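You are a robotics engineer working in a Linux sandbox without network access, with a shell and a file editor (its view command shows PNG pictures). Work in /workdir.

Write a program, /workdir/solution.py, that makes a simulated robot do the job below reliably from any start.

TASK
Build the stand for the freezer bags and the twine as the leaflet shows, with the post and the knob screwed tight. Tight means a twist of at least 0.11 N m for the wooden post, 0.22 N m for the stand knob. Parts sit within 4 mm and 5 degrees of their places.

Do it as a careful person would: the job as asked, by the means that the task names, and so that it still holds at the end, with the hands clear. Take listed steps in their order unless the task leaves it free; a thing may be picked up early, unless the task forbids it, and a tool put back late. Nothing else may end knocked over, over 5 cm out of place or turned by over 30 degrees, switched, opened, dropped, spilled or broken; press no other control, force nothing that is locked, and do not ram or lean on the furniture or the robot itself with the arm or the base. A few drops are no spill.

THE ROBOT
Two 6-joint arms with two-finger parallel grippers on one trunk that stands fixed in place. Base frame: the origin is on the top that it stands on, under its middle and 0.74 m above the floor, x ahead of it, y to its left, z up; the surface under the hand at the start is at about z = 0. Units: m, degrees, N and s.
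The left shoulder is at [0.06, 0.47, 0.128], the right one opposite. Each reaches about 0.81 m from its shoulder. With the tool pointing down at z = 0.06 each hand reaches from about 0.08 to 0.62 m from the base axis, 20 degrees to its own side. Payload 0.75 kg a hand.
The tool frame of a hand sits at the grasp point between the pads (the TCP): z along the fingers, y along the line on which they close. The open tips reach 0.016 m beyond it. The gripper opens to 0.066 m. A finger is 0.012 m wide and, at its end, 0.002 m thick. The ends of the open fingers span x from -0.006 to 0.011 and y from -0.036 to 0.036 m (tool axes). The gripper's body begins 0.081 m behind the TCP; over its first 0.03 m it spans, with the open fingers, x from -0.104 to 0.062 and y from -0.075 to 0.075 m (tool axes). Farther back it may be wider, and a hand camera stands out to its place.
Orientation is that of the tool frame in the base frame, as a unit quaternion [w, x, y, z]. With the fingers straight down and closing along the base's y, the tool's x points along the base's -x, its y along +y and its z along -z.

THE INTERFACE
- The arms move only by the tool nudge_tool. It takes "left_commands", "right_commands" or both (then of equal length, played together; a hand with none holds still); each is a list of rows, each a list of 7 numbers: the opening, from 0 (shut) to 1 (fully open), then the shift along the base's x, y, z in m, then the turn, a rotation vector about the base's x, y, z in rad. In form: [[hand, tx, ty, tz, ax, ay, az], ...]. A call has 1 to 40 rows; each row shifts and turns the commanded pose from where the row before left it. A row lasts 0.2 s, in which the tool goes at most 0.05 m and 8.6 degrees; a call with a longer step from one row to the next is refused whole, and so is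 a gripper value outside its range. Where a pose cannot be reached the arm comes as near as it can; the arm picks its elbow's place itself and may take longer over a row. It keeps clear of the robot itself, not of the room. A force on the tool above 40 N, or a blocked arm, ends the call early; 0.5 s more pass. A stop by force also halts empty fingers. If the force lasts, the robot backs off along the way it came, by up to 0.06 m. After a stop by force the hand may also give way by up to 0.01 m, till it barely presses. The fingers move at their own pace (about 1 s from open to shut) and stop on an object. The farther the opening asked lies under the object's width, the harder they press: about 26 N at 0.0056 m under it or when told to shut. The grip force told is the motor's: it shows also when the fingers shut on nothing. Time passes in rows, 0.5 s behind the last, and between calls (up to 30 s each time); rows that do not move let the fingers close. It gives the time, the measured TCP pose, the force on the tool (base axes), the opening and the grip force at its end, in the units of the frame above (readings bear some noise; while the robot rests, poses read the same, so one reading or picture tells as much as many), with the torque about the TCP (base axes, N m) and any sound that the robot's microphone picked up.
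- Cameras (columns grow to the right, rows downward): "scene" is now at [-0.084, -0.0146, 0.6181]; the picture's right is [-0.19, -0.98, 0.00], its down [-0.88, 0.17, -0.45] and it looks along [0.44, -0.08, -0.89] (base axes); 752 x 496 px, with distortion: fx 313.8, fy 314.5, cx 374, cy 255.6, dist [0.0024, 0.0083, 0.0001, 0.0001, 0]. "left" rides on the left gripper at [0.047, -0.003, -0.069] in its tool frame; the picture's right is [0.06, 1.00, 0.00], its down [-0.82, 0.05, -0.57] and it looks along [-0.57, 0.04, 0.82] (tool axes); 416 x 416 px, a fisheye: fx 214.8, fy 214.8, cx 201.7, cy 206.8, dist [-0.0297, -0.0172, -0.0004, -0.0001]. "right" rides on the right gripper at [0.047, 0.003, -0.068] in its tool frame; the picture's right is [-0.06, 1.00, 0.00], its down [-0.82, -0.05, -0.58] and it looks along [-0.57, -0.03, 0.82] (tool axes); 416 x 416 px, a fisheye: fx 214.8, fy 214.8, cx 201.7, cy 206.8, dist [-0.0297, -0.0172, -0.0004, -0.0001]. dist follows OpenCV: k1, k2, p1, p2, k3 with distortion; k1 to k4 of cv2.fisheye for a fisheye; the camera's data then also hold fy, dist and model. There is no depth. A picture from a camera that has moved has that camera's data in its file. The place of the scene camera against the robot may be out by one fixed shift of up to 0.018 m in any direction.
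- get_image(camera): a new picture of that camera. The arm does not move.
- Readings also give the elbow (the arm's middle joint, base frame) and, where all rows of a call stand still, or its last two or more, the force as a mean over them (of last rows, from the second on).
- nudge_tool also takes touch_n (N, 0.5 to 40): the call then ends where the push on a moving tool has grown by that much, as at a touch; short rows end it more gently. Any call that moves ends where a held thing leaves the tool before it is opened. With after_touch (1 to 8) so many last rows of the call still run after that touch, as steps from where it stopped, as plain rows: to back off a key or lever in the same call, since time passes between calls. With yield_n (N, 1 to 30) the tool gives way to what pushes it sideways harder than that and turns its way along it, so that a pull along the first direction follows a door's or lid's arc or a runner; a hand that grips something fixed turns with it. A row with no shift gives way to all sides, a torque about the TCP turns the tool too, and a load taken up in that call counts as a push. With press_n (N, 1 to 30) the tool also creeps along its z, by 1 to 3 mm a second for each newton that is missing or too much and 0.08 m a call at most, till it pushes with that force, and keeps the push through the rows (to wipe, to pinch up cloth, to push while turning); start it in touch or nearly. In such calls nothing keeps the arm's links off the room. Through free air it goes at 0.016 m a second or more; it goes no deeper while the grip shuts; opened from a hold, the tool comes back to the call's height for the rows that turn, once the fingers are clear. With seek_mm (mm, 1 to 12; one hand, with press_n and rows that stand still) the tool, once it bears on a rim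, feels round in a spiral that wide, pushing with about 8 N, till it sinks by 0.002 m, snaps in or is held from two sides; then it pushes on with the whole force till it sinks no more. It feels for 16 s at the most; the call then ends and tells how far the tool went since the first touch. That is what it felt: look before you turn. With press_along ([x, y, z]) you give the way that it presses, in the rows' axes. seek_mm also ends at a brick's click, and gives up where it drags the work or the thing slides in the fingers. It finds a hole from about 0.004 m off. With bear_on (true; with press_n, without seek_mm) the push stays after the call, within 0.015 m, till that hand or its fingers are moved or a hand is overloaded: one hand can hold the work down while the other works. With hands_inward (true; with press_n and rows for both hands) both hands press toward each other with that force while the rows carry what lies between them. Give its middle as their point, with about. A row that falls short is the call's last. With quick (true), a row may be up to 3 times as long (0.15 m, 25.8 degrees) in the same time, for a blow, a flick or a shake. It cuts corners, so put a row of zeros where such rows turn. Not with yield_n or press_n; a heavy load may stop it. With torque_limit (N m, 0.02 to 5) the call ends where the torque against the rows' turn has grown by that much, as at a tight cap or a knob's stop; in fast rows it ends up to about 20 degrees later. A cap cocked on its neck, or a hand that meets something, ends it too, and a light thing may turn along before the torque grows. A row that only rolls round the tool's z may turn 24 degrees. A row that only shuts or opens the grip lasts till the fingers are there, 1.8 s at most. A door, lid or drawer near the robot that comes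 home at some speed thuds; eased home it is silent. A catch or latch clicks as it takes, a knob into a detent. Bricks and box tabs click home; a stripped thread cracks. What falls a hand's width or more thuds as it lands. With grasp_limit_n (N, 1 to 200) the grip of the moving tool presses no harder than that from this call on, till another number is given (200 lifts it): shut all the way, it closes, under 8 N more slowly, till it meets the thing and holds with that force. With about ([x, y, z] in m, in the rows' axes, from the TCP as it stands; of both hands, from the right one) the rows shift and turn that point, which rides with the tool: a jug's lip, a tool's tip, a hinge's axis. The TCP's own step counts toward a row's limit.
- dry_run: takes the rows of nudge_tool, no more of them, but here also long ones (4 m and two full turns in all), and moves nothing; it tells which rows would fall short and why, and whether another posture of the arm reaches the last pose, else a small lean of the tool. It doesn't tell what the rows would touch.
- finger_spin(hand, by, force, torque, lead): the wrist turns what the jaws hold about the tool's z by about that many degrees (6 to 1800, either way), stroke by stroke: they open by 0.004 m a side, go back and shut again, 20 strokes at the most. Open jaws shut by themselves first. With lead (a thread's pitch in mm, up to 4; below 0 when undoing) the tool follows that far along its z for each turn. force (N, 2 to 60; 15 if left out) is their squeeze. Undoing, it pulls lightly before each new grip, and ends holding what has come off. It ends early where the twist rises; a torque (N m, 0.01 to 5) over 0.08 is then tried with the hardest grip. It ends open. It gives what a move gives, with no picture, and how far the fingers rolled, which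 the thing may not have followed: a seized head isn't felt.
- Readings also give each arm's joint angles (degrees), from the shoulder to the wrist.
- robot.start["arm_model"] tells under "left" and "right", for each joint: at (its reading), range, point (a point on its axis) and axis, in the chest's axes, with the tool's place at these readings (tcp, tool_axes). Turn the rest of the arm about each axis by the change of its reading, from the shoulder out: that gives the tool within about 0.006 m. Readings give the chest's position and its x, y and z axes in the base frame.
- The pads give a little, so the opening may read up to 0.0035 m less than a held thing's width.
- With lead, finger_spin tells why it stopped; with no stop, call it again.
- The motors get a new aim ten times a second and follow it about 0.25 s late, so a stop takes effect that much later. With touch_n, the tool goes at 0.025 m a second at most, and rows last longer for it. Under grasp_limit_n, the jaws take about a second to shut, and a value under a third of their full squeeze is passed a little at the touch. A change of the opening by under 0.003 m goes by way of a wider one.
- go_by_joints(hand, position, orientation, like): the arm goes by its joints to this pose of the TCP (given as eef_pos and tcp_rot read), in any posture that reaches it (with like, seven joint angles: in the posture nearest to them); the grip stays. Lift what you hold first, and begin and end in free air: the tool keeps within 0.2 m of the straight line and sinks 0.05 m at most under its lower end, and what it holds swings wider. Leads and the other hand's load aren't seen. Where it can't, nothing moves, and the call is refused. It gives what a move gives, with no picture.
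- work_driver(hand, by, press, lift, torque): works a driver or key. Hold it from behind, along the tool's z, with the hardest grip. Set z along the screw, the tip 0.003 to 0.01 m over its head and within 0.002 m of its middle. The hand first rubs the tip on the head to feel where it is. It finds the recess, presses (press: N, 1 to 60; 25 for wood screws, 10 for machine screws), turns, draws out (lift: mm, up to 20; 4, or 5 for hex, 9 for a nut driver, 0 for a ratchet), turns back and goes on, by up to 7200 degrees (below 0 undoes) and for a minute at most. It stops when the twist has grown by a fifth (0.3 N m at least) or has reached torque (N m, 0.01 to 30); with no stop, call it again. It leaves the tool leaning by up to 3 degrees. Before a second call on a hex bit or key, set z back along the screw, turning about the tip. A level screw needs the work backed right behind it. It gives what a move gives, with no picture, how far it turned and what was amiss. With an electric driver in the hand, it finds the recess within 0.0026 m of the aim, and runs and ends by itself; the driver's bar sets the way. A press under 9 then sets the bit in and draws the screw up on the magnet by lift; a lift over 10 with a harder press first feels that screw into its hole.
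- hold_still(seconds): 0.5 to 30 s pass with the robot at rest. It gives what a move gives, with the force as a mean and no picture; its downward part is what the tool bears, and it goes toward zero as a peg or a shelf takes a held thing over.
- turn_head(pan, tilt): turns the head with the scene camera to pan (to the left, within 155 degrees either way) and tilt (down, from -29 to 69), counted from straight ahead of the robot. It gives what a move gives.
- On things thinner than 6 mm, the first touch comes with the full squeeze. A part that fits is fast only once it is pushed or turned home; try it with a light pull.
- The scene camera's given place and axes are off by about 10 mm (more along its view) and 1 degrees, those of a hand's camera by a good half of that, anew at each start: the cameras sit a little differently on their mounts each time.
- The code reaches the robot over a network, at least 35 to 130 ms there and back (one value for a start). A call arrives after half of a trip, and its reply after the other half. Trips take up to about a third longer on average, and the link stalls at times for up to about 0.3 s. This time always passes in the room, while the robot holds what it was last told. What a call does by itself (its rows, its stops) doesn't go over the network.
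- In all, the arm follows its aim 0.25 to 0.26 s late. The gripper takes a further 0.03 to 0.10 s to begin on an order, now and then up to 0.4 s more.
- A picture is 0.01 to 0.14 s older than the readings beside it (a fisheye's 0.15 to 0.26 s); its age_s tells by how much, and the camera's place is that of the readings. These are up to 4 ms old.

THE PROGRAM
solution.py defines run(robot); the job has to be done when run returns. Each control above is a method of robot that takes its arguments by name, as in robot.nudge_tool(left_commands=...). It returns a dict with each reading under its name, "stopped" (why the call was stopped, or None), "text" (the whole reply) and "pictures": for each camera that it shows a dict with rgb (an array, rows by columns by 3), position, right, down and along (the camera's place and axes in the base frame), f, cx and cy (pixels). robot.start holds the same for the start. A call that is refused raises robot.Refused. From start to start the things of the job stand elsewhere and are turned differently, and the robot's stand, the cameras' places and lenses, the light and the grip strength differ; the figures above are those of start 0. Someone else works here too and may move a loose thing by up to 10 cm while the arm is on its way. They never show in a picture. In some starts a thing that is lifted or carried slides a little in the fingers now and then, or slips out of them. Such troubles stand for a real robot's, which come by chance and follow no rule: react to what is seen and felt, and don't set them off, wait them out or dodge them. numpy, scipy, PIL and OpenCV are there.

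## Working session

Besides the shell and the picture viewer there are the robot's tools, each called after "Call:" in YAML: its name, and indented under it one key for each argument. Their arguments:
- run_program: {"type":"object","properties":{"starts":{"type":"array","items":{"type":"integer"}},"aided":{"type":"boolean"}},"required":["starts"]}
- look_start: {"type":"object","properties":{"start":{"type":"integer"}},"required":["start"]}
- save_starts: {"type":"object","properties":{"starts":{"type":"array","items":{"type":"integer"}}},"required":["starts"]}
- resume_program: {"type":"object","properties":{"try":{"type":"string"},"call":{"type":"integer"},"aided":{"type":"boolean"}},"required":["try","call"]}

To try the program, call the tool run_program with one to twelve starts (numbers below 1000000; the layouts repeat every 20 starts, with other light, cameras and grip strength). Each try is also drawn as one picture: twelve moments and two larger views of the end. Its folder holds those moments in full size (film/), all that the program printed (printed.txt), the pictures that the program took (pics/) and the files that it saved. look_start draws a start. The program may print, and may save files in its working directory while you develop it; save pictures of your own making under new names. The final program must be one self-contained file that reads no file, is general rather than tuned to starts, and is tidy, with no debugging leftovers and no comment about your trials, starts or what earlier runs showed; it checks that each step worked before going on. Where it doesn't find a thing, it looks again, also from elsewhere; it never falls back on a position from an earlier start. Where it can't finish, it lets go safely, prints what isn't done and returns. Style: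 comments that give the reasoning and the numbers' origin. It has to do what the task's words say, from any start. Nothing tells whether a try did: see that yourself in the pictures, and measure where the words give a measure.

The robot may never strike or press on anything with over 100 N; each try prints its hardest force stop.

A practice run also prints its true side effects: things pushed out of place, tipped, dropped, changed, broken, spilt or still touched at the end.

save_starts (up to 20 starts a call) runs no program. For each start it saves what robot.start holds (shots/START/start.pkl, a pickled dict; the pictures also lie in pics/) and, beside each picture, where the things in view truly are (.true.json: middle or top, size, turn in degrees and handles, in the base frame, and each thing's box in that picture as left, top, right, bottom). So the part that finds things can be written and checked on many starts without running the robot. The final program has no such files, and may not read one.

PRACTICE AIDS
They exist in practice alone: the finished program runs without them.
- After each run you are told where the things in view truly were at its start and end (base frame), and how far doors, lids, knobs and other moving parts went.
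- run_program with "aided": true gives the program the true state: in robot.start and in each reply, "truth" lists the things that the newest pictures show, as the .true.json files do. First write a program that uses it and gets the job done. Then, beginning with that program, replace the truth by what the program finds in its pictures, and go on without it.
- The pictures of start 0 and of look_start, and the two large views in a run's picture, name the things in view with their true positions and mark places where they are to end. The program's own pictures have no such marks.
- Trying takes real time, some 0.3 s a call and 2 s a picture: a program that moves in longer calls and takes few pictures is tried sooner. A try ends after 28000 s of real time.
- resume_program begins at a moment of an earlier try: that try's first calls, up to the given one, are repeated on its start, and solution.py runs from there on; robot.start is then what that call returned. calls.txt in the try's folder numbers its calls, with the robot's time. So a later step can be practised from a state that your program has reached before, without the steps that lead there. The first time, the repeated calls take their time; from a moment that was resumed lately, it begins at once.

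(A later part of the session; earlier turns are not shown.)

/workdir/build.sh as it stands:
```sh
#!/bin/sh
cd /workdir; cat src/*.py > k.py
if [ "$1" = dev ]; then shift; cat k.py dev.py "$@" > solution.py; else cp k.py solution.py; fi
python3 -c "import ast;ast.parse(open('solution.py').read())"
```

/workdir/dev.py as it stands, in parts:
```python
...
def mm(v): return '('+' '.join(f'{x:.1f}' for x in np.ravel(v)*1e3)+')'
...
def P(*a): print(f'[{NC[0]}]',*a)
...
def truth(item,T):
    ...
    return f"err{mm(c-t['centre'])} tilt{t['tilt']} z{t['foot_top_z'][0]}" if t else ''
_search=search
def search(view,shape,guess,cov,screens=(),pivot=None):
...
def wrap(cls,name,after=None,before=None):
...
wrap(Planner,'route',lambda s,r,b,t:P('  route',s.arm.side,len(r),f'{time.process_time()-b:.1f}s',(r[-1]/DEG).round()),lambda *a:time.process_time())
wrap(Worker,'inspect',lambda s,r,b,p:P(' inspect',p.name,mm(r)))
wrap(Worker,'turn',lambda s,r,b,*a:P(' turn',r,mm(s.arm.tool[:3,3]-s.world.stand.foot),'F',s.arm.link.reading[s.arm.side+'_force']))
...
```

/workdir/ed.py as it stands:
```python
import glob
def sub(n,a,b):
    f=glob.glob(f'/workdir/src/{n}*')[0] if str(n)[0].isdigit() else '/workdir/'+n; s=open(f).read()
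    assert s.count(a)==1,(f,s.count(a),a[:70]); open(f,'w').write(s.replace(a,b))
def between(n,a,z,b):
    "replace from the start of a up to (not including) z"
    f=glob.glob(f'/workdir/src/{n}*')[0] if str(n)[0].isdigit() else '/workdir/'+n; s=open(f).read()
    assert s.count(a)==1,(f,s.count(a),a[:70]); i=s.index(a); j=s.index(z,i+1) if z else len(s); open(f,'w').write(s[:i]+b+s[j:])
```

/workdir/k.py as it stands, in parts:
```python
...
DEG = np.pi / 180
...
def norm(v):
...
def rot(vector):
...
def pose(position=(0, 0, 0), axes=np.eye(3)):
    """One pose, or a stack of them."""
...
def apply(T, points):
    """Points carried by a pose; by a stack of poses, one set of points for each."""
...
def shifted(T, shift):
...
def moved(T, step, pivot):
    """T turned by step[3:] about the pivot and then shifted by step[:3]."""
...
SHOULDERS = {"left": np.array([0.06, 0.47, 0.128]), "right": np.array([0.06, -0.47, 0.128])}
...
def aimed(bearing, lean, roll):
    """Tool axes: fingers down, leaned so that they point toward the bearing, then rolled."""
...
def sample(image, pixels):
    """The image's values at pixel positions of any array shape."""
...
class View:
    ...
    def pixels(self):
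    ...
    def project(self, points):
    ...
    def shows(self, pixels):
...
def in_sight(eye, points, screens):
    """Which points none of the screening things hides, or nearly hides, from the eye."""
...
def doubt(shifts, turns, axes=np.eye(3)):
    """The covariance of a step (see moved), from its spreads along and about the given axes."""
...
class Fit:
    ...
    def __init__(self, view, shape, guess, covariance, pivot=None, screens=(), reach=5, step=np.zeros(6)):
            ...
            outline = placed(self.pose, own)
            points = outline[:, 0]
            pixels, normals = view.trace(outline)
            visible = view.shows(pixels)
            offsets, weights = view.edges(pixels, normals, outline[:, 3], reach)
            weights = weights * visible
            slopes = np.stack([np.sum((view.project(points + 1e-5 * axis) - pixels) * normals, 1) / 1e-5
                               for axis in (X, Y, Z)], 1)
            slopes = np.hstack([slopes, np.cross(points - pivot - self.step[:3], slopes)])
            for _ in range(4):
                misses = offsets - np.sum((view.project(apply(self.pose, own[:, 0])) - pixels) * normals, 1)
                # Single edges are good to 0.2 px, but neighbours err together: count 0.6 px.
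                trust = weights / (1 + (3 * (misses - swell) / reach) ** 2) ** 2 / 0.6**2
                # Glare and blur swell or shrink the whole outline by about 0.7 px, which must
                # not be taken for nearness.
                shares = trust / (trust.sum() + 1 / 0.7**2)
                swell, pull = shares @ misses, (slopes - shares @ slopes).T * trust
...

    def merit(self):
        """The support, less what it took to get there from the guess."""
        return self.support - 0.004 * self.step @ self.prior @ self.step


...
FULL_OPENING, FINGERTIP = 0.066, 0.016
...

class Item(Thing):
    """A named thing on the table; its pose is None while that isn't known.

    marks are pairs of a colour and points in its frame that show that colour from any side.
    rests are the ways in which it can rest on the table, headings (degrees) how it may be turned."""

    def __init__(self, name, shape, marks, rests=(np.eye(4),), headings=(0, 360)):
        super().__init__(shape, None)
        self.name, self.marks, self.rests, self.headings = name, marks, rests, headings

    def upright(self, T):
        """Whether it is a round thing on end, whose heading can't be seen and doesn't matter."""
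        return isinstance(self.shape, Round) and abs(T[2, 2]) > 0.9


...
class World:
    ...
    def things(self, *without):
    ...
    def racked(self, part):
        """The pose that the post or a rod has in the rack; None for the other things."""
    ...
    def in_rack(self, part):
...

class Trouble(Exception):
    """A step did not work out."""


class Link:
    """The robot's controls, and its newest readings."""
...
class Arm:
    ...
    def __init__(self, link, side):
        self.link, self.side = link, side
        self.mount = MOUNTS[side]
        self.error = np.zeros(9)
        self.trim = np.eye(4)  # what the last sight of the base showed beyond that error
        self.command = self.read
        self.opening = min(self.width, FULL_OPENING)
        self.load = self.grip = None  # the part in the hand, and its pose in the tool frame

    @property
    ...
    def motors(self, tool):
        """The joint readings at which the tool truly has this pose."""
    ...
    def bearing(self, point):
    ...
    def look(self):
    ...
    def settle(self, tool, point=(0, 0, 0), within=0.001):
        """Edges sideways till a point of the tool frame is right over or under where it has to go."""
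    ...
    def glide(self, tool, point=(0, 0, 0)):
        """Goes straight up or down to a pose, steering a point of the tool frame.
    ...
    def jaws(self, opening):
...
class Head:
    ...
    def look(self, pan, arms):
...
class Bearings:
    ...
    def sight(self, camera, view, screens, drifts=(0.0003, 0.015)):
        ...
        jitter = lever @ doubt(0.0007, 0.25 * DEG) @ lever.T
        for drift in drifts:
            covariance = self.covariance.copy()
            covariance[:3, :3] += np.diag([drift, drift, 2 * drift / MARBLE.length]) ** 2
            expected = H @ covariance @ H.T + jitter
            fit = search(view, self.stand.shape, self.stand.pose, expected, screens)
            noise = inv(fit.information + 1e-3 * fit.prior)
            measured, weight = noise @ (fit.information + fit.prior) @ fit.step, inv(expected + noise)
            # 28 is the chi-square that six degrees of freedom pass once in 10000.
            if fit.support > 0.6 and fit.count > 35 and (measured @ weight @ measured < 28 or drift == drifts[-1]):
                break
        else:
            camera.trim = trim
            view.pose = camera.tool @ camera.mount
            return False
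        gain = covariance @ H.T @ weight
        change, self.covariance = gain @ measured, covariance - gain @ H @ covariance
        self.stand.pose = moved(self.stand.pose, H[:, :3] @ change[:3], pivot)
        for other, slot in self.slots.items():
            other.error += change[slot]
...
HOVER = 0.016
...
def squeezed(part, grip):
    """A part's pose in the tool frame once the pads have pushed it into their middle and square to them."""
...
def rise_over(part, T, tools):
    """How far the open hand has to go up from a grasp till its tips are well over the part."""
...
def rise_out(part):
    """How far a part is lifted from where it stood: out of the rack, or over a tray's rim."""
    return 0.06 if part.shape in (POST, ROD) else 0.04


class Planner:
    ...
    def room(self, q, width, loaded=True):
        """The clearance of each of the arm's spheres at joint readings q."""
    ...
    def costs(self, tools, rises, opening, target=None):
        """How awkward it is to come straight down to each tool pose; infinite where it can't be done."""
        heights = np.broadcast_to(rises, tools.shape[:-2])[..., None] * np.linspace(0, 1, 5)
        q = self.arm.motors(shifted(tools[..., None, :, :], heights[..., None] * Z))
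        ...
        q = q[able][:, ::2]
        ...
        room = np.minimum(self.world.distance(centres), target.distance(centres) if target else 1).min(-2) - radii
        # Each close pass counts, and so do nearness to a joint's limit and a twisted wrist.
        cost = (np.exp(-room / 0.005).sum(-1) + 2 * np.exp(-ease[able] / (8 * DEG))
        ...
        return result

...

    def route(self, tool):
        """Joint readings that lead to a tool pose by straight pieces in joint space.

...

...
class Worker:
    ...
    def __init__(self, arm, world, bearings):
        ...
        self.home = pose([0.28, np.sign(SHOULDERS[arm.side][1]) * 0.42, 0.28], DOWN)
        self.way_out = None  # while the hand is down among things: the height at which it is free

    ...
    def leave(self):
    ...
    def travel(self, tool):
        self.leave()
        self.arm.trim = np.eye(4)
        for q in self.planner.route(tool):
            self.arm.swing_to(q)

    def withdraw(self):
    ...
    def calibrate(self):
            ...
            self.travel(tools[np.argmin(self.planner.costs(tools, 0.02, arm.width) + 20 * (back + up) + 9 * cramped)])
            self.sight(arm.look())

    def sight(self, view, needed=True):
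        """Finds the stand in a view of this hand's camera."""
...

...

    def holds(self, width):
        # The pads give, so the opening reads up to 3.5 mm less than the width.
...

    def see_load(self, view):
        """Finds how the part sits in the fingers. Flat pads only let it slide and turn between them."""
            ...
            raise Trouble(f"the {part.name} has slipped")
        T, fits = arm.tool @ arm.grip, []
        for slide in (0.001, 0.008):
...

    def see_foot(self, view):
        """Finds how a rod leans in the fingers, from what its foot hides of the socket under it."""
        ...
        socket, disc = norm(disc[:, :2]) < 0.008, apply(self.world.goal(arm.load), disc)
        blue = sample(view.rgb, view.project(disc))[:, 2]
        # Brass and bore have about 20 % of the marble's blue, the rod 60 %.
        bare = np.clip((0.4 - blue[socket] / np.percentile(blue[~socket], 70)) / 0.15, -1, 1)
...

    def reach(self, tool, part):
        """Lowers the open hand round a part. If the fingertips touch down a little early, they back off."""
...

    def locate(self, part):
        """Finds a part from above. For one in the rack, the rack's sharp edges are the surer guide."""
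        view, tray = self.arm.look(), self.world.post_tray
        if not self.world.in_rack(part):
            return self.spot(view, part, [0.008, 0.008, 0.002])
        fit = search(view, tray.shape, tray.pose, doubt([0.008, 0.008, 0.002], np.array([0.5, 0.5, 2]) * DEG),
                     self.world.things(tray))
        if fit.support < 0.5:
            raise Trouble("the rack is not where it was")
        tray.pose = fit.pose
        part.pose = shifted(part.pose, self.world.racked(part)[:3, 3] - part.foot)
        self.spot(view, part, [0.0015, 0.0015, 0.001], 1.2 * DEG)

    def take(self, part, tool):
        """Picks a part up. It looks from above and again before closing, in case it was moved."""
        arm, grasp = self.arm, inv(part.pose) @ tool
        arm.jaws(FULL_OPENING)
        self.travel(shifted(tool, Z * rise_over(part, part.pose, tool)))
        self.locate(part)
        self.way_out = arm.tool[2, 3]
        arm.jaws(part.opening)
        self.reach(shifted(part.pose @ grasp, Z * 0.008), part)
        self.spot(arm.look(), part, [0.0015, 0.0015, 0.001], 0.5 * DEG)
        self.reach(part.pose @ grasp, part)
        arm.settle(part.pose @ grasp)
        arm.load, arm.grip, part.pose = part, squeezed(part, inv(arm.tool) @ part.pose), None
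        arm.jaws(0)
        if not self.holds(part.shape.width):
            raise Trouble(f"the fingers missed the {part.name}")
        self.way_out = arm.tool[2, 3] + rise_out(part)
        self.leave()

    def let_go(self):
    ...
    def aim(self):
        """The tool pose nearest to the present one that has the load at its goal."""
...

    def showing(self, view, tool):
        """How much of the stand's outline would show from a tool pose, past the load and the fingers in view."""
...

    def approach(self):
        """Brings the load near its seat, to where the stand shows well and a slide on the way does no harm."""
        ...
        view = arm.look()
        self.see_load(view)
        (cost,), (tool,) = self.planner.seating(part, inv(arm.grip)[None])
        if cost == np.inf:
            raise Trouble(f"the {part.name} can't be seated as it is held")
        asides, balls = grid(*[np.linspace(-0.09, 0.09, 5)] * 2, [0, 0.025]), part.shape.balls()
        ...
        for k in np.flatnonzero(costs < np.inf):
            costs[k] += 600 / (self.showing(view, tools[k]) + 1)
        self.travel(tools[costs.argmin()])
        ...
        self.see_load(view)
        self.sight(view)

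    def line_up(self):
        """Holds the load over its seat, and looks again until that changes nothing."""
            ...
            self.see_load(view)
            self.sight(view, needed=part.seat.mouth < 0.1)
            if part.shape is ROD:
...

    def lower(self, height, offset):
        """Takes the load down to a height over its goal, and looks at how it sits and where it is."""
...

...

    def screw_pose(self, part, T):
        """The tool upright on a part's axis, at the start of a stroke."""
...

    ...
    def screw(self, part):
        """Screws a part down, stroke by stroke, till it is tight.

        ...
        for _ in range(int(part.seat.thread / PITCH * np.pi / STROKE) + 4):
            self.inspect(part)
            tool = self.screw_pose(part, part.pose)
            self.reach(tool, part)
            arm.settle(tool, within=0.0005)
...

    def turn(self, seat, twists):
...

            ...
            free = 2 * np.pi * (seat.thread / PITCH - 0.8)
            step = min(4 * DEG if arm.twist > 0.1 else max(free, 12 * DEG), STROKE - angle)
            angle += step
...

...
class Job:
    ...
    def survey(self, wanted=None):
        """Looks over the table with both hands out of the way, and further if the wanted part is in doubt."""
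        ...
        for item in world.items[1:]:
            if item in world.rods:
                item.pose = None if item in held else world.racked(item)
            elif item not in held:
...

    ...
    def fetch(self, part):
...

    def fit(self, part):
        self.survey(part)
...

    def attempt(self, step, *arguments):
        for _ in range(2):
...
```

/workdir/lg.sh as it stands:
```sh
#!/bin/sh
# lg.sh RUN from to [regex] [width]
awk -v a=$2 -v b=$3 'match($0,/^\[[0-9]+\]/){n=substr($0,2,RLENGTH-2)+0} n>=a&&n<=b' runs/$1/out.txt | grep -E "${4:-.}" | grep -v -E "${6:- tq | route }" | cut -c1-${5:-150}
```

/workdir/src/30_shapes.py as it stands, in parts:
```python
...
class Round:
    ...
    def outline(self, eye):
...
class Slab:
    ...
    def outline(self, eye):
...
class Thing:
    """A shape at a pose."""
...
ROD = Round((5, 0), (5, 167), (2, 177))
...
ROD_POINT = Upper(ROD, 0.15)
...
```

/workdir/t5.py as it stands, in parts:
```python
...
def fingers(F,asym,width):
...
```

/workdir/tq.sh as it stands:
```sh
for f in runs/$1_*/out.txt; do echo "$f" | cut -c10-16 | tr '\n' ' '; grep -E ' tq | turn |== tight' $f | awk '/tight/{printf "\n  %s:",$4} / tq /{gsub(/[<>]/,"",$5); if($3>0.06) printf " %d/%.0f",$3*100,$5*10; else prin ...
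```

View /workdir/v/a.png

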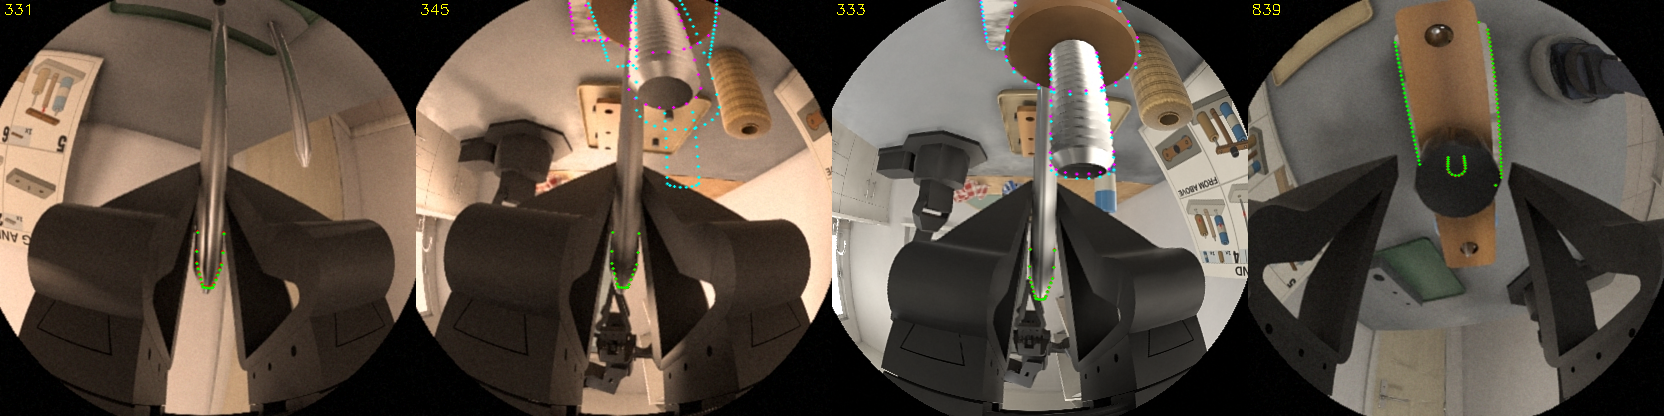

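```bash
cd /workdir && ./lg.sh 028_start5 535 662 "." 170 " tq "; echo; ./lg.sh 028_start6 0 60 "sight|survey|==" 120; ./lg.sh 028_start6 415 546 "." 170
```

```text
[541]  sight right True 0.91:94 moved (-0.8 -0.0) err(-3.2 -1.2 0.0) tilt0 z0.0 trim (-0.2 -0.5 -0.1) <-0.2 -0.1 0.2>
[541]  spot bag roll 0.87:85 moved (-0.0 -1.8 1.3) <-0.0 0.1> err(-2.8 -1.2 1.3) tilt0 z0.026
[541]  inspect bag roll (-1.1 -1.4 1.3)
[541] == fit twine spool t 662.0
[541]   route right 2 0.1s [ 15. -25. 105.  -2.  98.  15.]
[546]  sight head True 0.97:115 moved (-0.1 -0.0) err(-3.3 -1.3 0.0) tilt0 z0.0 trim (-0.0 -0.1 0.0) <0.0 -0.0 -0.0>
[546]   find knob 0.51 err(-1.1 1.0 0.0) tilt0 z0.004 0.2s
[546] survey base:4 tray:2 tray:6 spoo:4 yoke:6 knob:7
[547]   route right 1 0.0s [  19.   27.   90.   49.   94. -126.]
[550]  spot twine spool 0.86:58 moved (3.6 -1.0 2.2) <0.6 -0.4> err(-0.2 -2.6 2.2) tilt0 z0.0
[561]  spot twine spool 0.80:46 moved (-0.2 0.4 -1.3) <0.3 -0.7> err(-0.4 -2.2 0.9) tilt0 z0.0
[572]   glide True 3/1/1.7 3/1/1.4 3/5/1.2 3/2/0.9 4/5/0.8 7/6/1.0 10/9/0.9 11/11/1.2 F -4.7
[574]  load 0.77:39/0.78:39 w 0.051 slid (-0.7 0.1 0.1) <0.3 -1.3 -0.5> err(-0.9 -1.7 1.3) tilt0 z0.04
Trying again, since the twine spool can't be seated as it is held
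[574]   route right 1 0.0s [ 15. -25. 105.  -2.  98.  15.]
[575]  SLIDE twine spool (-5.2 2.7 1.5) tilt 0 61 w 0.051 rows 3
[578]  sight head True 0.97:115 moved (-0.1 -0.0) err(-3.4 -1.3 0.0) tilt0 z0.0 trim (0.0 -0.1 0.0) <0.0 -0.0 -0.0>
[578]   find knob 0.51 err(-1.2 1.0 0.0) tilt0 z0.004 0.2s
[578] survey base:4 tray:2 tray:6 spoo:None yoke:6 knob:7
[580]  load 0.86:43/0.82:41 w 0.051 slid (-0.0 0.0 0.4) <-0.2 0.4 0.3> err(-3.7 0.1 2.0) tilt61 z0.212
[580]   route right 1 0.0s [ 36.   9.  82.  57.  89. -91.]
[583]  load 0.74:38/0.84:42 w 0.051 slid (1.1 0.1 -0.2) <0.2 -1.9 -0.4> err(-2.2 0.4 -0.1) tilt2 z0.22
[583]  sight right True 0.67:37 moved (-0.9 0.1) err(-4.3 -1.2 0.0) tilt0 z0.0 trim (-0.0 0.3 0.0) <-0.1 0.0 0.1>
[591]   glide True 3/8/1.0 8/9/0.6 3/4/0.6 3/6/0.2 F 2.9
[593]  load 0.79:40/0.77:39 w 0.051 slid (0.3 0.0 -0.5) <0.1 0.1 -0.1> err(-2.9 -0.3 -0.1) tilt3 z0.194
[593]  sight right False 0.56:31 moved (0.0 0.0) err(-4.3 -1.2 0.0) tilt0 z0.0 trim (-0.0 0.3 0.0) <-0.1 0.0 0.1>
[595]   glide True 3/8/2.3 2/3/1.0 F 2.3
[612]   glide True 12/13/1.2 12/13/0.1 12/14/0.2 12/12/0.2 12/12/0.5 12/12/0.5 12/13/0.7 12/11/0.4 6/7/0.4 3/6/0.5 F 0.4
[614]  load 0.83:40/0.82:41 w 0.051 slid (-0.3 -0.3 -0.5) <-0.3 2.3 0.5> err(-2.3 -3.1 -0.7) tilt3 z0.031
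[614]  sight right True 0.61:52 moved (0.4 0.3) err(-3.9 -0.9 0.0) tilt0 z0.0 trim (-0.1 0.2 -0.1) <-0.0 0.0 -0.0>
[617]   glide True 3/5/1.1 F 0.9
[619]  load 0.88:42/0.92:44 w 0.051 slid (-0.2 0.0 0.4) <0.0 0.6 -0.0> err(-2.1 -3.1 -0.7) tilt1 z0.027
[619]  sight right False 0.57:48 moved (0.0 0.0) err(-3.9 -0.9 0.0) tilt0 z0.0 trim (-0.1 0.2 -0.1) <-0.0 0.0 -0.0>
[631]  sight right False 0.52:44 moved (0.0 0.0) err(-3.9 -0.9 0.0) tilt0 z0.0 trim (-0.1 0.2 -0.1) <-0.0 0.0 -0.0>
[631]   FAILED inspect 0.53:45/0.52:44
Trying again, since the base is not where it was
[631]   route right 2 0.1s [ 15. -25. 105.  -2.  98.  15.]
[636]  sight head True 0.96:95 moved (-0.1 0.0) err(-3.9 -0.9 0.0) tilt0 z0.0 trim (0.0 -0.1 -0.0) <0.0 -0.0 -0.0>
[636]   find knob 0.52 err(-1.6 1.1 0.0) tilt0 z0.004 0.2s
[636] survey base:4 tray:2 tray:8 spoo:6 yoke:7 knob:7
[637]   route left 1 0.0s [-52.  27.  72. -17.  55.  36.]
[640]  spot twine spool 0.70:56 moved (0.8 0.6 0.7) <0.1 0.2> err(-5.2 0.3 1.0) tilt0 z0.026
[650]  spot twine spool 0.75:58 moved (0.4 0.4 -0.2) <-0.0 0.7> err(-4.8 0.7 0.8) tilt0 z0.026
[660]   glide True 3/3/1.3 3/2/1.4 3/4/0.7 5/3/0.5 6/6/0.5 9/9/0.8 12/12/1.1 F -4.7
[662]  load 0.73:52/0.71:50 w 0.0512 slid (0.0 0.1 0.4) <0.5 -0.0 -0.3> err(-4.8 0.0 -0.1) tilt1 z0.066
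Given up, since no clear way for the left arm

[17] == prepare t 17.7
[20]  sight head True 0.94:96 moved (1.9 -1.8) err(11.0 0.4 0.0) tilt0 z0.0 trim (-0.0 -0.0 -0.0) <-0.0 0.0 -0.0>
[20] survey base:11 roll:14 tray:12 tray:9 post:10 rod:12 rod:12 spoo:9 yoke:10 knob:21
[23]  sight left True 0.98:132 moved (-7.8 -0.3) err(3.2 0.1 0.0) tilt0 z0.0 trim (0.1 -0.5 -0.2) <0.0 0.0 0.0>
[26]  sight left True 0.96:128 moved (-0.4 0.4) err(2.8 0.5 0.0) tilt0 z0.0 trim (0.1 0.0 0.0) <0.0 0.0 -0.0>
[29]  sight left True 0.98:131 moved (0.1 0.0) err(2.9 0.5 0.0) tilt0 z0.0 trim (-0.0 0.0 0.2) <-0.0 -0.0 -0.0>
[32]  sight left True 0.90:90 moved (-49.7 -16.6) err(2.2 -0.1 0.0) tilt0 z0.0 trim (0.0 0.1 -0.3) <0.0 0.0 0.0>
[37]  sight right True 1.00:123 moved (1.5 -0.8) err(3.7 -0.9 0.0) tilt0 z0.0 trim (0.1 -0.3 -0.3) <-0.0 0.0 -0.0>
[40]  sight right True 1.00:128 moved (-0.2 -0.2) err(3.4 -1.1 0.0) tilt0 z0.0 trim (0.0 0.2 -0.0) <-0.0 0.0 -0.0>
[43]  sight right True 1.00:138 moved (-0.1 -0.0) err(3.3 -1.1 0.0) tilt0 z0.0 trim (-0.1 -0.0 -0.1) <-0.0 -0.0 -0.1>
[46]  sight right True 1.00:130 moved (-0.1 -0.6) err(3.2 -1.7 0.0) tilt0 z0.0 trim (-0.2 0.1 -0.5) <-0.0 0.1 -0.0>
[48] == draw_near t 81.0
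[48] == fit post t 81.0
[50]  sight head True 0.92:94 moved (-0.4 0.1) err(2.8 -1.6 0.0) tilt0 z0.0 trim (0.0 -0.1 -0.1) <-0.0 0.0 0.0>
[50] survey base:3 roll:7 tray:5 tray:4 post:6 rod:5 rod:5 spoo:4 yoke:4 knob:6
[418]  spot bag roll 0.85:63 moved (17.8 -1.9 1.3) <-0.2 -0.3> err(5.1 -0.9 1.3) tilt0 z0.0
[430]  spot bag roll 0.76:65 moved (-0.2 -0.1 -1.1) <0.2 -0.1> err(4.9 -1.0 0.2) tilt0 z0.0
[440]   glide True 3/1/2.1 3/5/2.1 3/3/2.3 5/4/2.0 7/7/2.1 10/11/1.6 9/10/1.6 F -4.8
[442]  load 0.80:58/0.80:58 w 0.0467 slid (-1.1 -0.1 -1.2) <-0.2 -1.6 0.2> err(4.5 -1.4 -1.2) tilt0 z0.041
[447]  load 0.70:51/0.65:47 w 0.0464 slid (-0.2 0.1 0.2) <-0.1 0.2 0.1> err(4.2 -1.0 -1.0) tilt2 z0.199
[447]  sight left True 0.95:110 moved (0.1 0.1) err(4.3 -1.1 0.0) tilt0 z0.0 trim (-0.2 -0.0 0.1) <-0.0 0.1 0.0>
[452]  load 0.49:35/0.51:36 w 0.0464 slid (-0.5 0.2 0.5) <0.2 0.4 -0.2> err(4.3 -1.5 -1.0) tilt2 z0.199
[452]  sight left True 0.94:65 moved (-0.2 0.2) err(4.1 -0.9 0.0) tilt0 z0.0 trim (0.4 0.3 0.2) <0.0 0.1 0.1>
[456]   glide True 3/4/2.5 4/3/1.4 3/2/0.7 3/4/1.0 F -0.2
[480]   glide True 12/13/0.4 12/13/0.9 12/13/1.1 12/12/1.3 12/13/0.5 12/12/0.2 12/12/0.5 10/10/0.6 5/6/0.3 3/4/0.1 F 0.3
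[482]  load 0.71:51/0.70:51 w 0.0464 slid (0.4 -0.3 -0.5) <-0.1 0.0 0.1> err(4.3 -1.1 -1.5) tilt1 z0.033
[482]  sight left True 0.77:63 moved (-0.2 -0.1) err(3.8 -1.0 0.0) tilt0 z0.0 trim (0.6 0.2 0.2) <-0.1 0.1 -0.0>
[491]   glide True 3/3/1.9 3/4/1.4 F 1.6
[493]  load 0.68:49/0.65:47 w 0.0464 slid (-0.1 -0.0 0.2) <-0.1 -0.2 0.1> err(3.8 -0.9 -1.4) tilt1 z0.027
[493]  sight left True 0.83:67 moved (-0.3 -0.4) err(3.5 -1.5 0.0) tilt0 z0.0 trim (0.5 0.1 -0.5) <0.0 -0.2 -0.1>
[504]  sight left True 0.78:71 moved (0.1 -0.1) err(3.6 -1.5 0.0) tilt0 z0.0 trim (0.0 -0.2 0.1) <-0.0 0.0 0.0>
[504]  spot bag roll 0.83:65 moved (3.3 3.1 1.3) <-0.1 -0.1> err(4.8 -0.2 1.3) tilt0 z0.026
[504]  inspect bag roll (3.8 -2.5 1.3)
Trying again, since the bag roll does not sit right
[509]  sight head True 0.96:130 moved (0.1 0.0) err(3.7 -1.5 0.0) tilt0 z0.0 trim (0.0 0.0 -0.1) <-0.0 0.0 0.0>
[509]   find bag roll 0 None 0.3s
[512]   find bag roll 0.36 err(-132.2 -664.1 -26.0) tilt0 z0.026 0.2s
[515] survey base:4 roll:9 tray:5 tray:3 spoo:3 yoke:4 knob:7
[520]  spot bag roll 0.87:81 moved (-1.0 -8.0 1.5) <0.0 -0.1> err(4.0 -0.1 2.8) tilt0 z0.026
[532]  spot bag roll 0.85:74 moved (-0.2 -0.4 -1.5) <0.0 -0.0> err(3.9 -0.5 1.3) tilt0 z0.026
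[544]   glide True 3/3/0.5 3/2/0.7 3/2/1.2 4/4/0.4 6/6/0.7 9/10/0.9 12/11/0.7 2/3/1.0 F -4.2
[546]  load 0.80:63/0.79:62 w 0.0467 slid (-0.2 0.2 -0.2) <0.4 -0.1 0.0> err(4.4 -0.3 1.7) tilt0 z0.068
Trying again, since no clear way for the left arm
Given up, since no clear way for the left arm
```

```bash
cd /workdir && python3 show.py 028_start5 1.3 3 593 619 631; grep -h SLIDE runs/028_*/out.txt | awk '{print}' | cut -c1-90 | awk -F'[()]' '{split($2,a," "); if (a[1]^2+a[2]^2+a[3]^2>64) print}'; sh tq.sh 028 | cut -c1-200 | sed 's/\.\.\.*/../g'
```

```text
[291]  SLIDE rod (3.4 0.4 12.5) tilt 0 0 w 0.0096 rows 3
start10 
  post: | | |. |. 7/3.. 6/4.. 6/5.. 14/13 17/13 | 23/19 28/22 |
  knob: | | | | | | 6/6.. 6/3 8/6. |.. 7/5 9/12 33/25 44/32 |
start2/ 
  post: | | | |.. 6/7 6/8.. 8/7 15/12 16/12 18/15 24/20 | 12/11 20/15 25/20 |
  knob: | | | | | |.. 7/7.. |.. 6/5.. 9/7 8/6 20/17 22/16 28/17 30/21 32/24 37/20 21/20 45/25 |
start4/ 
  post: | | | |.. 6/5.. 6/7.. 6/3.. 11/11 | 15/13 18/16 20/18 19/18 17/14 18/14 26/19 |
start5/ 
  post: | | | |.. 11/11 18/12 20/13 24/15 | 25/15 |
start6/ 
  post: | | |.. |.. 7/5 6/6.. 10/12 12/13 12/16 20/16 19/19 21/18 26/22 |
start7/ 
  post: | | | |.. 7/4.. 13/10 16/13 18/16 22/19 | 35/20 |
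  knob: | | | | | |.. 7/3 |.. 6/3 6/5.. 6/3.. 14/9 19/14 23/17 34/20 44/27 |
start8/ 
  post: | | | |.. 6/8.. |. 12/11 14/13 17/13 15/14 21/13 18/13 25/16 |
  knob: | | | | | | 6/3 7/3.. |.. 7/3.. 7/5 7/4.. 6/3 15/8 15/10 19/13 28/15 28/15 28/17 20/14 10/4 23/14 31/22 38/24 43/27 |
start9/ 
  post: | | |. |. 7/7.. 6/7.. 6/7.. 7/4.. 8/6.. | 6/8 15/11 21/18 22/17 21/18 29/22 |
  knob: | | | | | |.. 6/3. 6/3.. |.. 6/6.. 13/8 17/11 23/15 26/20 32/19 33/24 26/16 13/8 28/21 42/26 |
```

View /workdir/v/a.png

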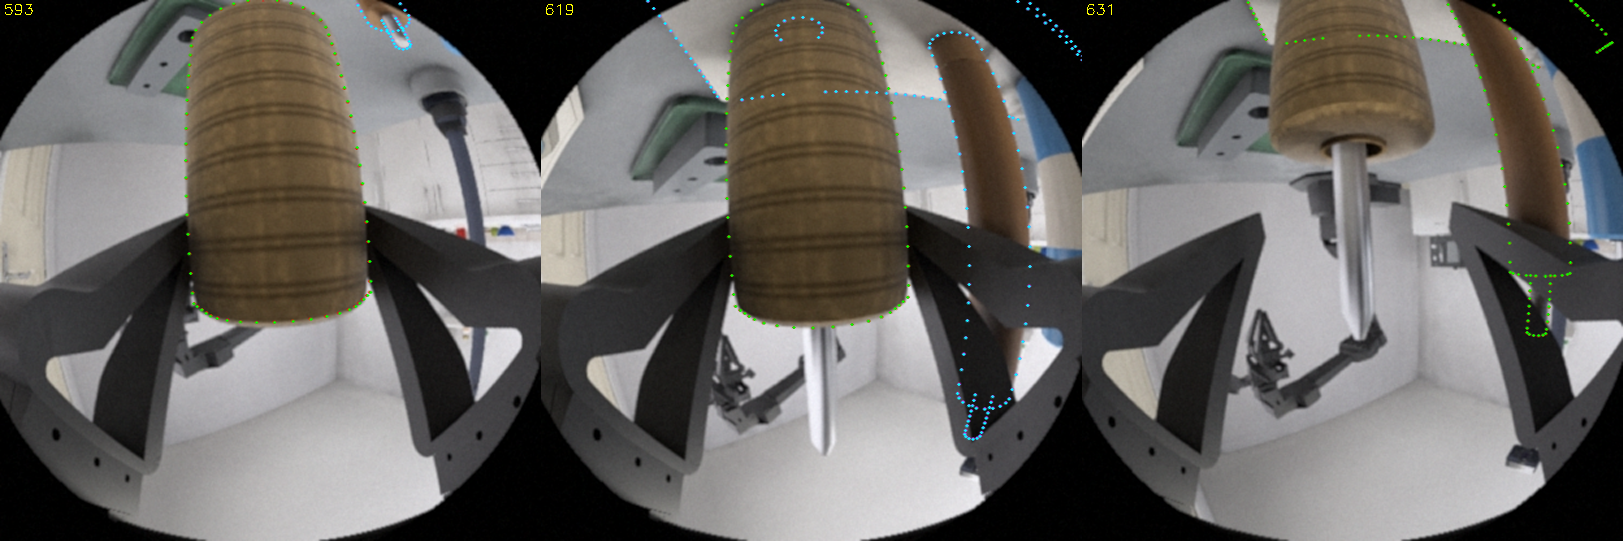

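```bash
cd /workdir && cat > p.py <<'EOF'
from ed import *
between(20,"            slopes = np.hstack([slopes, np.cross(","    def merit(self):",'''            # Single edges are good to 0.2 px, but neighbours err together: count 0.55 px, and
            # for edges close to the camera the 0.25 mm to which the shapes are known.
            noise = np.hypot(0.55, 0.00025 * norm(slopes))
            slopes = np.hstack([slopes, np.cross(points - pivot - self.step[:3], slopes)])
            for _ in range(4):
                misses = offsets - np.sum((view.project(apply(self.pose, own[:, 0])) - pixels) * normals, 1)
                trust = weights / (1 + (1.8 * (misses - swell) / (noise * reach)) ** 2) ** 2 / noise**2
                # Glare and blur swell or shrink the whole outline by about 0.7 px, which must
                # not be taken for nearness.
                shares = trust / (trust.sum() + 1 / 0.7**2)
                swell, pull = shares @ misses, (slopes - shares @ slopes).T * trust
                self.information = pull @ slopes
                self.step += np.linalg.solve(self.information + self.prior, pull @ misses - self.prior @ self.step)
                self.pose = moved(guess, self.step, pivot)
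        self.count = np.sum(weights * (np.abs(misses - np.clip(swell, -0.7, 0.7)) < 1.7 * noise))
        self.visible = visible.sum()
        # A scrap of outline proves little, so at least 40 % of the whole counts as visible.
        self.support = self.count / max(self.visible, 0.4 * len(whole), 1)

''')
sub(50,"""            # 28 is the chi-square that six degrees of freedom pass once in 10000.
            if fit.support > 0.6 and fit.count > 35 and (measured @ weight @ measured < 28 or drift == drifts[-1]):
                break
""","""            # A corner of the stand confirms its place; to move it takes more. 28 is the chi-square
            # that six degrees of freedom pass once in 10000.
            if (fit.count > max(0.65 * fit.visible, 22) and measured @ weight @ measured < 28 if drift < 0.001
                    else fit.count > 35 and fit.support > 0.6):
                break
""")
between(60,"        # Each close pass counts,","    def route(self, tool):",'''        # Each close pass counts, and so do nearness to a joint's limit and a twisted wrist. The
        # steep terms keep a margin, since a part never sits in the fingers quite as planned.
        least, ease = room.min(-1), ease[able]
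        cost = (np.exp(-room / 0.005).sum(-1) + 2 * np.exp(-ease / (8 * DEG)) + np.abs(q[:, 0, [3, 5]]) @ [0.5, 0.1]
                + 8 * np.exp(-least / 0.0015) + 12 * np.exp(-ease / (2 * DEG)))
        result = np.full(able.shape, np.inf)
        result[able] = np.where(least > -0.001, cost, np.inf)
        return result

    def handle(self, part, T, holds, lift, watched=None):
        """For each grasp, the least cost of the hand at the part in pose T, and its tool pose.

        The camera should have a clear view of the watched point."""
        tools = T @ part.twins @ holds[:, None]
        cost = self.costs(tools, np.maximum(lift, rise_over(part, T, tools)), part.opening, Thing(part.shape, T))
        if watched is not None:
            rays = np.linspace((tools @ self.arm.mount)[..., :3, 3] + Z * lift, watched, 12)[:-2]
            cost += 4 * np.clip(1 - self.world.distance(rays).min(0) / 0.015, 0, 1.5)
        best = np.arange(len(holds)), cost.argmin(1)
        return cost[best], tools[best]

    def seating(self, part, holds):
        """The same for the part on the stand."""
        goal, entry = self.world.goal(part), part.seat.entry
        return self.handle(part, goal, holds, entry + HOVER, apply(goal, Z * entry) if part.shape is ROD else None)

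''')
sub(60,'''    """How far a part is lifted from where it stood: out of the rack, or over a tray's rim."""
    return 0.06 if''','''    """How far a part is lifted from where it stood: off the stand, out of the rack, or over a tray's rim."""
    return part.seat.entry + HOVER if part.on_stand else 0.06 if''')
sub(40,"""        self.name, self.marks, self.rests, self.headings = name, marks, rests, headings
""","""        self.name, self.marks, self.rests, self.headings = name, marks, rests, headings
        self.on_stand = False
""")
sub(50,"""        self.load = self.grip = None  # the part in the hand, and its pose in the tool frame
""","""        # The part in the hand, and its pose in the tool frame: as last seen, and as it was taken.
        self.load = self.grip = self.taken = None
""")
between(70,"    def sight(self, view, needed=True):","    def holds(self, width):",'''    def sight(self, view, needed=False):
        """Finds the stand in a view of this hand's camera, and tells whether it did."""
        arm = self.arm
        load = [Thing(arm.load.shape, arm.tool @ arm.grip)] if arm.load else []
        found = self.bearings.sight(arm, view, self.world.things(self.world.stand) + load)
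        if needed and not found:
            raise Trouble("the base is not where it was")
        return found

    def spot(self, view, part, shifts, tilt=DEG):
        """Finds a part close to where it is thought to be, and tells whether it did."""
        turns = [tilt, tilt, 0 if part.upright(part.pose) else 3 * DEG]
        fit = search(view, part.shape, part.pose, doubt(shifts, turns), self.world.things(part),
                     apply(part.pose, Z * part.shape.height / 2))
        if fit.support > 0.5:
            part.pose = fit.pose
        return fit.support > 0.5

''')
sub(70,"""            self.sight(arm.look())

    def sight""","""            self.sight(arm.look(), needed=True)

    def sight""")
between(70,"        T, fits = arm.tool @ arm.grip, []","    def see_foot",'''        fits = []
        for T, slide in ((arm.tool @ arm.taken, 0.001), (arm.tool @ arm.grip, 0.008)):
            shape, covariance = part.shape, doubt([slide, 0.0005, slide], [0.01, 15 * slide, 0.01], arm.tool[:3, :3])
            if shape is ROD:
                shape, covariance = ROD_POINT, doubt([0.0007, 0.0007, slide], 0, T[:3, :3])
            fits.append(search(view, shape, T, covariance, pivot=arm.tool[:3, 3]))
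        slid = fits[1].support > fits[0].support + 0.15
        fit = fits[int(slid)]
        if fit.support < 0.4:
            raise Trouble(f"the {part.name} does not show in the fingers")
        arm.grip = inv(arm.tool) @ fit.pose
        if slid:
            arm.taken = arm.grip

''')
sub(70,"""        blue = sample(view.rgb, view.project(disc))[:, 2]
""","""        pixels = view.project(disc)
        if not np.all(view.shows(pixels[socket]) & in_sight(view.eye, disc[socket], [self.world.stand])):
            return
        blue = sample(view.rgb, pixels)[:, 2]
""")
between(70,"    def locate(self, part):","        self.reach(part.pose @ grasp, part)",'''    def locate(self, part):
        """Finds a part from above. For one in the rack, the rack's sharp edges are the surer guide."""
        view, tray = self.arm.look(), self.world.post_tray
        if not self.world.in_rack(part):
            return self.spot(view, part, [0.008, 0.008, 0.002])
        fit = search(view, tray.shape, tray.pose, doubt([0.008, 0.008, 0.002], np.array([0.5, 0.5, 2]) * DEG),
                     self.world.things(tray))
        if fit.support < 0.5:
            return False
        tray.pose = fit.pose
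        part.pose = shifted(part.pose, self.world.racked(part)[:3, 3] - part.foot)
        return self.spot(view, part, [0.0015, 0.0015, 0.001], 1.2 * DEG)

    def take(self, part, tool):
        """Picks a part up. It looks from above and again before closing, in case it was moved."""
        arm, grasp, lift = self.arm, inv(part.pose) @ tool, rise_out(part)
        arm.jaws(FULL_OPENING)
        self.travel(shifted(tool, Z * rise_over(part, part.pose, tool)))
        if not self.locate(part):
            raise part.lost()
        self.way_out = arm.tool[2, 3]
        arm.jaws(part.opening)
        self.reach(shifted(part.pose @ grasp, Z * 0.008), part)
        if not self.spot(arm.look(), part, [0.0015, 0.0015, 0.001], 0.5 * DEG):
            raise part.lost()
''')
sub(70,"""        arm.load, arm.grip, part.pose = part, squeezed(part, inv(arm.tool) @ part.pose), None
""","""        arm.grip = arm.taken = squeezed(part, inv(arm.tool) @ part.pose)
        arm.load, part.pose, part.on_stand = part, None, False
""")
sub(70,"arm.tool[2, 3] + rise_out(part)","arm.tool[2, 3] + lift")
sub(40,"    def upright(self, T):",'''    def lost(self):
        """Forgets where it was, and gives the trouble to raise."""
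        self.pose, self.on_stand = None, False
        return Trouble(f"the {self.name} is not where it was")

    def upright(self, T):''')
sub(50,'''class Trouble(Exception):
    """A step did not work out."""


''','')
sub(40,"class Item(Thing):",'''class Trouble(Exception):
    """A step did not work out."""


class Item(Thing):''')
between(70,"    def showing(self, view, tool):","    def approach(self):",'''    def showing(self, view, tool, thing):
        """How much of a thing's outline would show from a tool pose, past the load and the fingers in view."""
        arm = self.arm
        view.pose = tool @ arm.mount
        points = apply(thing.pose, thing.shape.outline(apply(inv(thing.pose), view.eye))[:, 0])
        screens = self.world.things(thing) + ([Thing(arm.load.shape, tool @ arm.grip)] if arm.load else [])
        return np.sum(in_sight(view.eye, points[view.shows(view.project(points))], screens))

''')
sub(70,"self.showing(view, tools[k]) + 1","self.showing(view, tools[k], self.world.stand) + 1")
sub(70,"""        self.see_load(view)
        self.sight(view)

""","""        self.see_load(view)
        self.sight(view, needed=True)

""")
sub(70,"self.sight(view, needed=part.seat.mouth < 0.1)","self.sight(view)")
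between(70,"    def lower(self, height, offset):","    def screw_pose(",'''    def lower(self, height, aside=0 * X):
        """Takes the load down to a height over its goal and, unless it bears on something, centres it."""
        arm = self.arm
        tool, foot = shifted(self.aim(), aside + Z * height), arm.grip[:3, 3]
        if arm.glide(tool, foot) and height > 0:
            arm.settle(tool, foot, 0.0006)

    def height_left(self):
        """How high the load is over its goal. It may have stayed behind and slid in the fingers."""
        arm, view = self.arm, self.arm.look()
        self.see_load(view)
        self.sight(view)
        return (arm.tool @ arm.grip - self.world.goal(arm.load))[2, 3]

    def seat(self):
        """Puts the load onto its stud, socket or rod, as far down as it goes by itself."""
        arm, part = self.arm, self.arm.load
        entry, loose = part.seat.entry, part.seat.play > 0.001
        self.approach()
        # Should it bear on the rim, it is tried again a little to each side.
        for count, aside in enumerate(np.vstack([0 * X, 0 * X, X, -X, Y, -Y]) * 0.0015):
            self.line_up()
            self.way_out = arm.tool[2, 3]
            self.lower(entry + 0.003, aside)
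            # A threaded part goes down till it bears; let go of sooner, it would tip. One with
            # play on its rod stops short, to be centred anew after the long way down.
            self.lower(0.008 if loose else -0.003 if part.seat.thread else 0)
            if self.height_left() < (0.02 if loose else min(entry / 2, 0.006) + 0.0002 * count):
                if loose:
                    self.lower(0.0025)
                part.on_stand = True
                return self.let_go()
            self.leave()
        raise Trouble(f"the {part.name} does not go down")

    def overlook(self, view, part):
        """Goes to one of the places from which both the stand and a part on it show well."""
        arm, middle = self.arm, apply(part.pose, Z * part.shape.height / 2)
        draws = self.random.uniform([-0.7, 0, -2, 0.09], [0.7, 0.8, 2, 0.17], (60, 4))
        tools = np.array([pose(middle, aimed(arm.bearing(middle) + aside, lean, roll)) @ pose(-Z * distance)
                          for aside, lean, roll, distance in draws])
        costs = self.planner.costs(tools, 0.01, arm.width)
        costs[self.planner.room(arm.motors(tools), arm.width).min(-1) < 0.025] = np.inf
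        for k in np.flatnonzero(costs < np.inf):
            costs[k] += sum(600 / (self.showing(view, tools[k], thing) + 1) for thing in (self.world.stand, part))
        if costs.min() < np.inf:
            self.travel(tools[costs.argmin()])

    def measure(self, view, part):
        """How far a part on the stand is from its seat, in the base's frame; None if the view doesn't tell."""
        part.pose = self.world.goal(part)
        if norm(part.foot - view.eye) > 0.35 or not self.sight(view):
            return None
        part.pose, middle = self.world.goal(part), Z * part.shape.height / 2
        if not self.spot(view, part, [part.seat.play, part.seat.play, 0.002], 0.3 * DEG):
            return None
        return apply(inv(self.world.stand.pose @ part.seat.pose) @ part.pose, middle) - middle

    def inspect(self, part):
        """The same, from where the hand is or else from up to three other places."""
        for others in (3, 2, 1, 0):
            view = self.arm.look()
            if (offset := self.measure(view, part)) is not None:
                return offset
            if others:
                self.overlook(view, part)
        self.sight(view, needed=True)
        raise part.lost()

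''')
sub(70,"""        self.way_out = None  # while""","""        self.random = np.random.default_rng(0)
        self.way_out = None  # while""")
sub(70,"""        self.sight(arm.look())
        self.way_out = arm.tool[2, 3]
        arm.glide(stand""","""        self.sight(arm.look(), needed=True)
        self.way_out = arm.tool[2, 3]
        arm.glide(stand""")
sub(70,"""        self.leave()
        self.sight(arm.look())
""","""        self.leave()
        self.sight(arm.look(), needed=True)
""")
sub(70,"""            self.inspect(part)
            tool = self.screw_pose(part, part.pose)
""","""            if self.measure(arm.look(), part) is None:
                raise Trouble(f"the {part.name} does not show on the stand")
            tool = self.screw_pose(part, part.pose)
""")
sub(70,"4 * DEG if arm.twist > 0.1 else","4 * DEG if twists else")
sub(80,"""            if item in world.rods:
""","""            if item.on_stand:
                item.pose = world.goal(item)
            elif item in world.rods:
""")
between(80,"    def fit(self, part):","    def attempt(",'''    def nearest(self):
        return min(self.workers, key=lambda worker: norm(self.world.stand.foot - SHOULDERS[worker.arm.side]))

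    def fit(self, part):
        """Puts a part in its place. One that seemed amiss gets a second look before it is taken off again."""

        def sits(worker):
            # 4 mm are allowed, and a view is good to about 1 mm across and 2 mm in height.
            return norm((worker.inspect(part) - Z * part.seat.thread) * [1, 1, 0.5]) < 0.0032

        self.survey(part)
        if part.on_stand and sits(self.nearest()):
            return
        worker = next((worker for worker in self.workers if worker.arm.load is part), None) or self.fetch(part)
        worker.seat()
        if not sits(worker):
            raise Trouble(f"the {part.name} does not sit right")

    def tighten(self, part):
        worker = self.nearest()
        for other in self.workers:
            if other is not worker:
                other.withdraw()
        worker.screw(part)
        if norm(worker.inspect(part)) > 0.0035:
            raise Trouble(f"the {part.name} is not right down")

''')
sub('dev.py',"wrap(Worker,'inspect',lambda s,r,b,p:P(' inspect',p.name,mm(r)))","wrap(Worker,'measure',lambda s,r,b,v,p:P(' inspect',p.name,r is not None and mm(r),seat_err(p)))")
sub('dev.py',"_search=search","""def seat_err(p):
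    t,_=truth(p,p.pose); b=[t for t in TRUTH[0] if t['name']=='marble base']
    if not t or not b: return ''
    d=rot(-Z*b[0]['yaw']*DEG)@(np.array(t['centre'])-b[0]['centre']); d[0]=abs(d[0])-abs(p.seat.pose[0,3]); return f'true{mm(d[:2])}'
_search=search""")
EOF
python3 p.py && ./build.sh dev && cat t10.py && python3 t10.py | cut -c1-200
```

```text
# offline planner test
from t8 import *
WW=pickle.load(open('v/worlds.pkl','rb'))
for f in fs:
    l=load(f[5:])[0]; J=Job(Fake(l)); W=J.world; out=[]; t0=time.time()
    for i,T in zip(W.items,WW[f[-2:]]): i.pose=T
    for p in W.parts:
        if p.pose is None: W.attach(p); continue
        holds,own=grasps(p); ch=[]
        for w in J.workers:
            c,t=w.planner.handle(p,p.pose,holds,rise_out(p)); c2=w.planner.seating(p,holds)[0] if c.min()<np.inf else c
            k=(c+c2+own).argmin(); ch.append((c[k]+c2[k]+own[k],w.arm.side[0],c[k],c2[k],np.arcsin(holds[k][0,2]),k//9))
        b=min(ch); out.append(f"{p.name.split()[-1][:3]} {b[1]} {b[2]:.0f}+{b[3]:.0f} {b[4]:.1f}{'*'*b[5]}")
        if p.seat.torque:
            p.pose=W.goal(p); cs=[]
            for w in J.workers: t=w.screw_pose(p,p.pose); cs.append(float(w.planner.costs(t[None],rise_over(p,p.pose,t),p.opening)[0]))
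            out[-1]+=f' S{min(cs):.0f}'
        W.attach(p)
    print(f[-2:],'|'.join(out),f'{time.time()-t0:.0f}s')
21 pos l 5+5 0.6 Sinf|rod l 5+5 0.6|rod l 5+5 0.6|rol l inf+inf 0.0|spo r 5+6 0.3|yok r 4+4 0.3|kno r 4+4 0.3 Sinf 1s
22 pos l 5+5 0.3 S5|rod l 5+5 0.6|rod l 5+5 0.3|rol r 5+6 0.3|spo r 5+6 0.3|yok r 4+4 0.0|kno l 4+4 0.3 S4 0s
23 pos l 5+5 0.3 S6|rod l 5+6 0.3|rod l 5+5 0.0|rol l 5+5 0.8|spo r 5+6 0.3|yok r 4+4 -0.3|kno l 4+4 0.3 S10 0s
24 pos l 5+5 0.6 S5|rod l 4+6 1.1*|rod l 5+5 0.6|rol r 5+6 0.3|spo r 5+5 0.3|yok r 4+4 0.0|kno r 4+4 0.0 S4 0s
25 pos l 5+5 0.6 S9|rod l 5+5 0.6|rod l 5+5 0.6|rol l inf+inf 0.0|spo r 5+6 0.3|yok r 4+4 0.3|kno r 4+4 0.6 Sinf 0s
26 pos l 5+5 0.0 S5|rod l 5+5 0.6|rod l 5+5 0.0|rol l 5+5 0.8|spo r 5+5 0.3|yok r 5+4 0.3|kno l 4+4 -0.3 S4 1s
27 pos l 5+5 0.0 S5|rod l 5+5 0.0|rod l 5+6 0.0|rol l 5+5 0.6|spo r 5+5 0.6|yok r 4+5 -0.6|kno l 4+4 0.0 S4 0s
28 pos l 5+5 0.0 S5|rod l 5+5 0.3|rod l 5+5 0.0|rol r 5+5 1.1|spo r 5+6 0.3|yok r 4+4 -0.3|kno l 4+4 0.0 S4 0s
29 pos l 5+4 0.6 S5|rod l 4+6 0.8|rod l 5+5 0.3|rol r 5+5 1.1|spo r 5+5 0.3|yok r 4+4 0.0|kno r 4+4 0.0 S4 1s
30 pos l 5+5 0.0 S5|rod l 5+5 0.3|rod l 5+5 0.0|rol l 5+5 0.6|spo r 5+5 0.3|yok r 4+4 0.0|kno l 4+4 0.0 S4 1s
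31 pos l 5+5 0.0 S5|rod l 5+5 0.0|rod l 5+5 0.0|rol r 5+5 1.1|spo r 5+5 0.6|yok r 4+4 -0.6|kno l 4+4 0.3 S4 1s
32 pos l 5+5 0.0 S5|rod l 5+5 0.0|rod l 5+5 0.0|rol l 5+6 0.3|spo r 5+6 0.3|yok r 4+5 -0.3|kno l 4+4 -0.3 S4 1s
33 pos l 5+5 0.3 S6|rod l 5+5 0.6|rod l 5+5 0.0|rol l 6+5 0.8|spo r 5+5 0.3|yok r 5+4 0.3|kno l 4+4 0.3 S9 0s
34 pos l 5+5 0.0 S5|rod l 5+5 0.0|rod l 5+5 0.0|rol r 5+5 0.8|spo r 5+5 0.6|yok r 5+5 -0.8|kno l 4+4 0.0 S4 0s
35 pos l 5+4 0.6 S5|rod l 5+5 0.6|rod l 5+5 0.6|rol r 6+7 0.3|spo r 5+5 0.3|yok r 4+4 0.0|kno l 5+4 0.6 S4 0s
36 pos l 5+5 0.3 S5|rod l 5+5 0.6|rod l 5+5 0.3|rol r 5+5 1.1|spo r 5+6 0.3|yok r 4+4 0.0|kno l 4+4 -0.3 S4 1s
37 pos l 5+5 0.0 S5|rod l 5+5 0.0|rod l 5+5 0.0|rol r 5+7 1.1*|spo r 5+6 0.3|yok r 4+5 -0.3|kno l 4+4 0.0 S5 1s
38 pos l 5+5 0.6 S5|rod l 4+7 1.1*|rod l 5+5 0.3|rol r 5+6 0.8|spo r 5+5 0.3|yok r 4+4 0.0|kno r 4+4 0.0 S4 1s
39 pos l 5+5 0.0 S5|rod l 5+6 0.0|rod l 5+6 0.0|rol l 5+5 0.8|spo r 5+6 0.3|yok r 4+4 0.0|kno l 4+4 -0.3 S5 1s
46 pos l 5+5 0.0 S5|rod l 5+5 0.6|rod l 5+5 0.0|rol l 5+5 0.8|spo r 5+5 0.3|yok r 5+4 0.3|kno l 4+4 0.0 S4 1s
```

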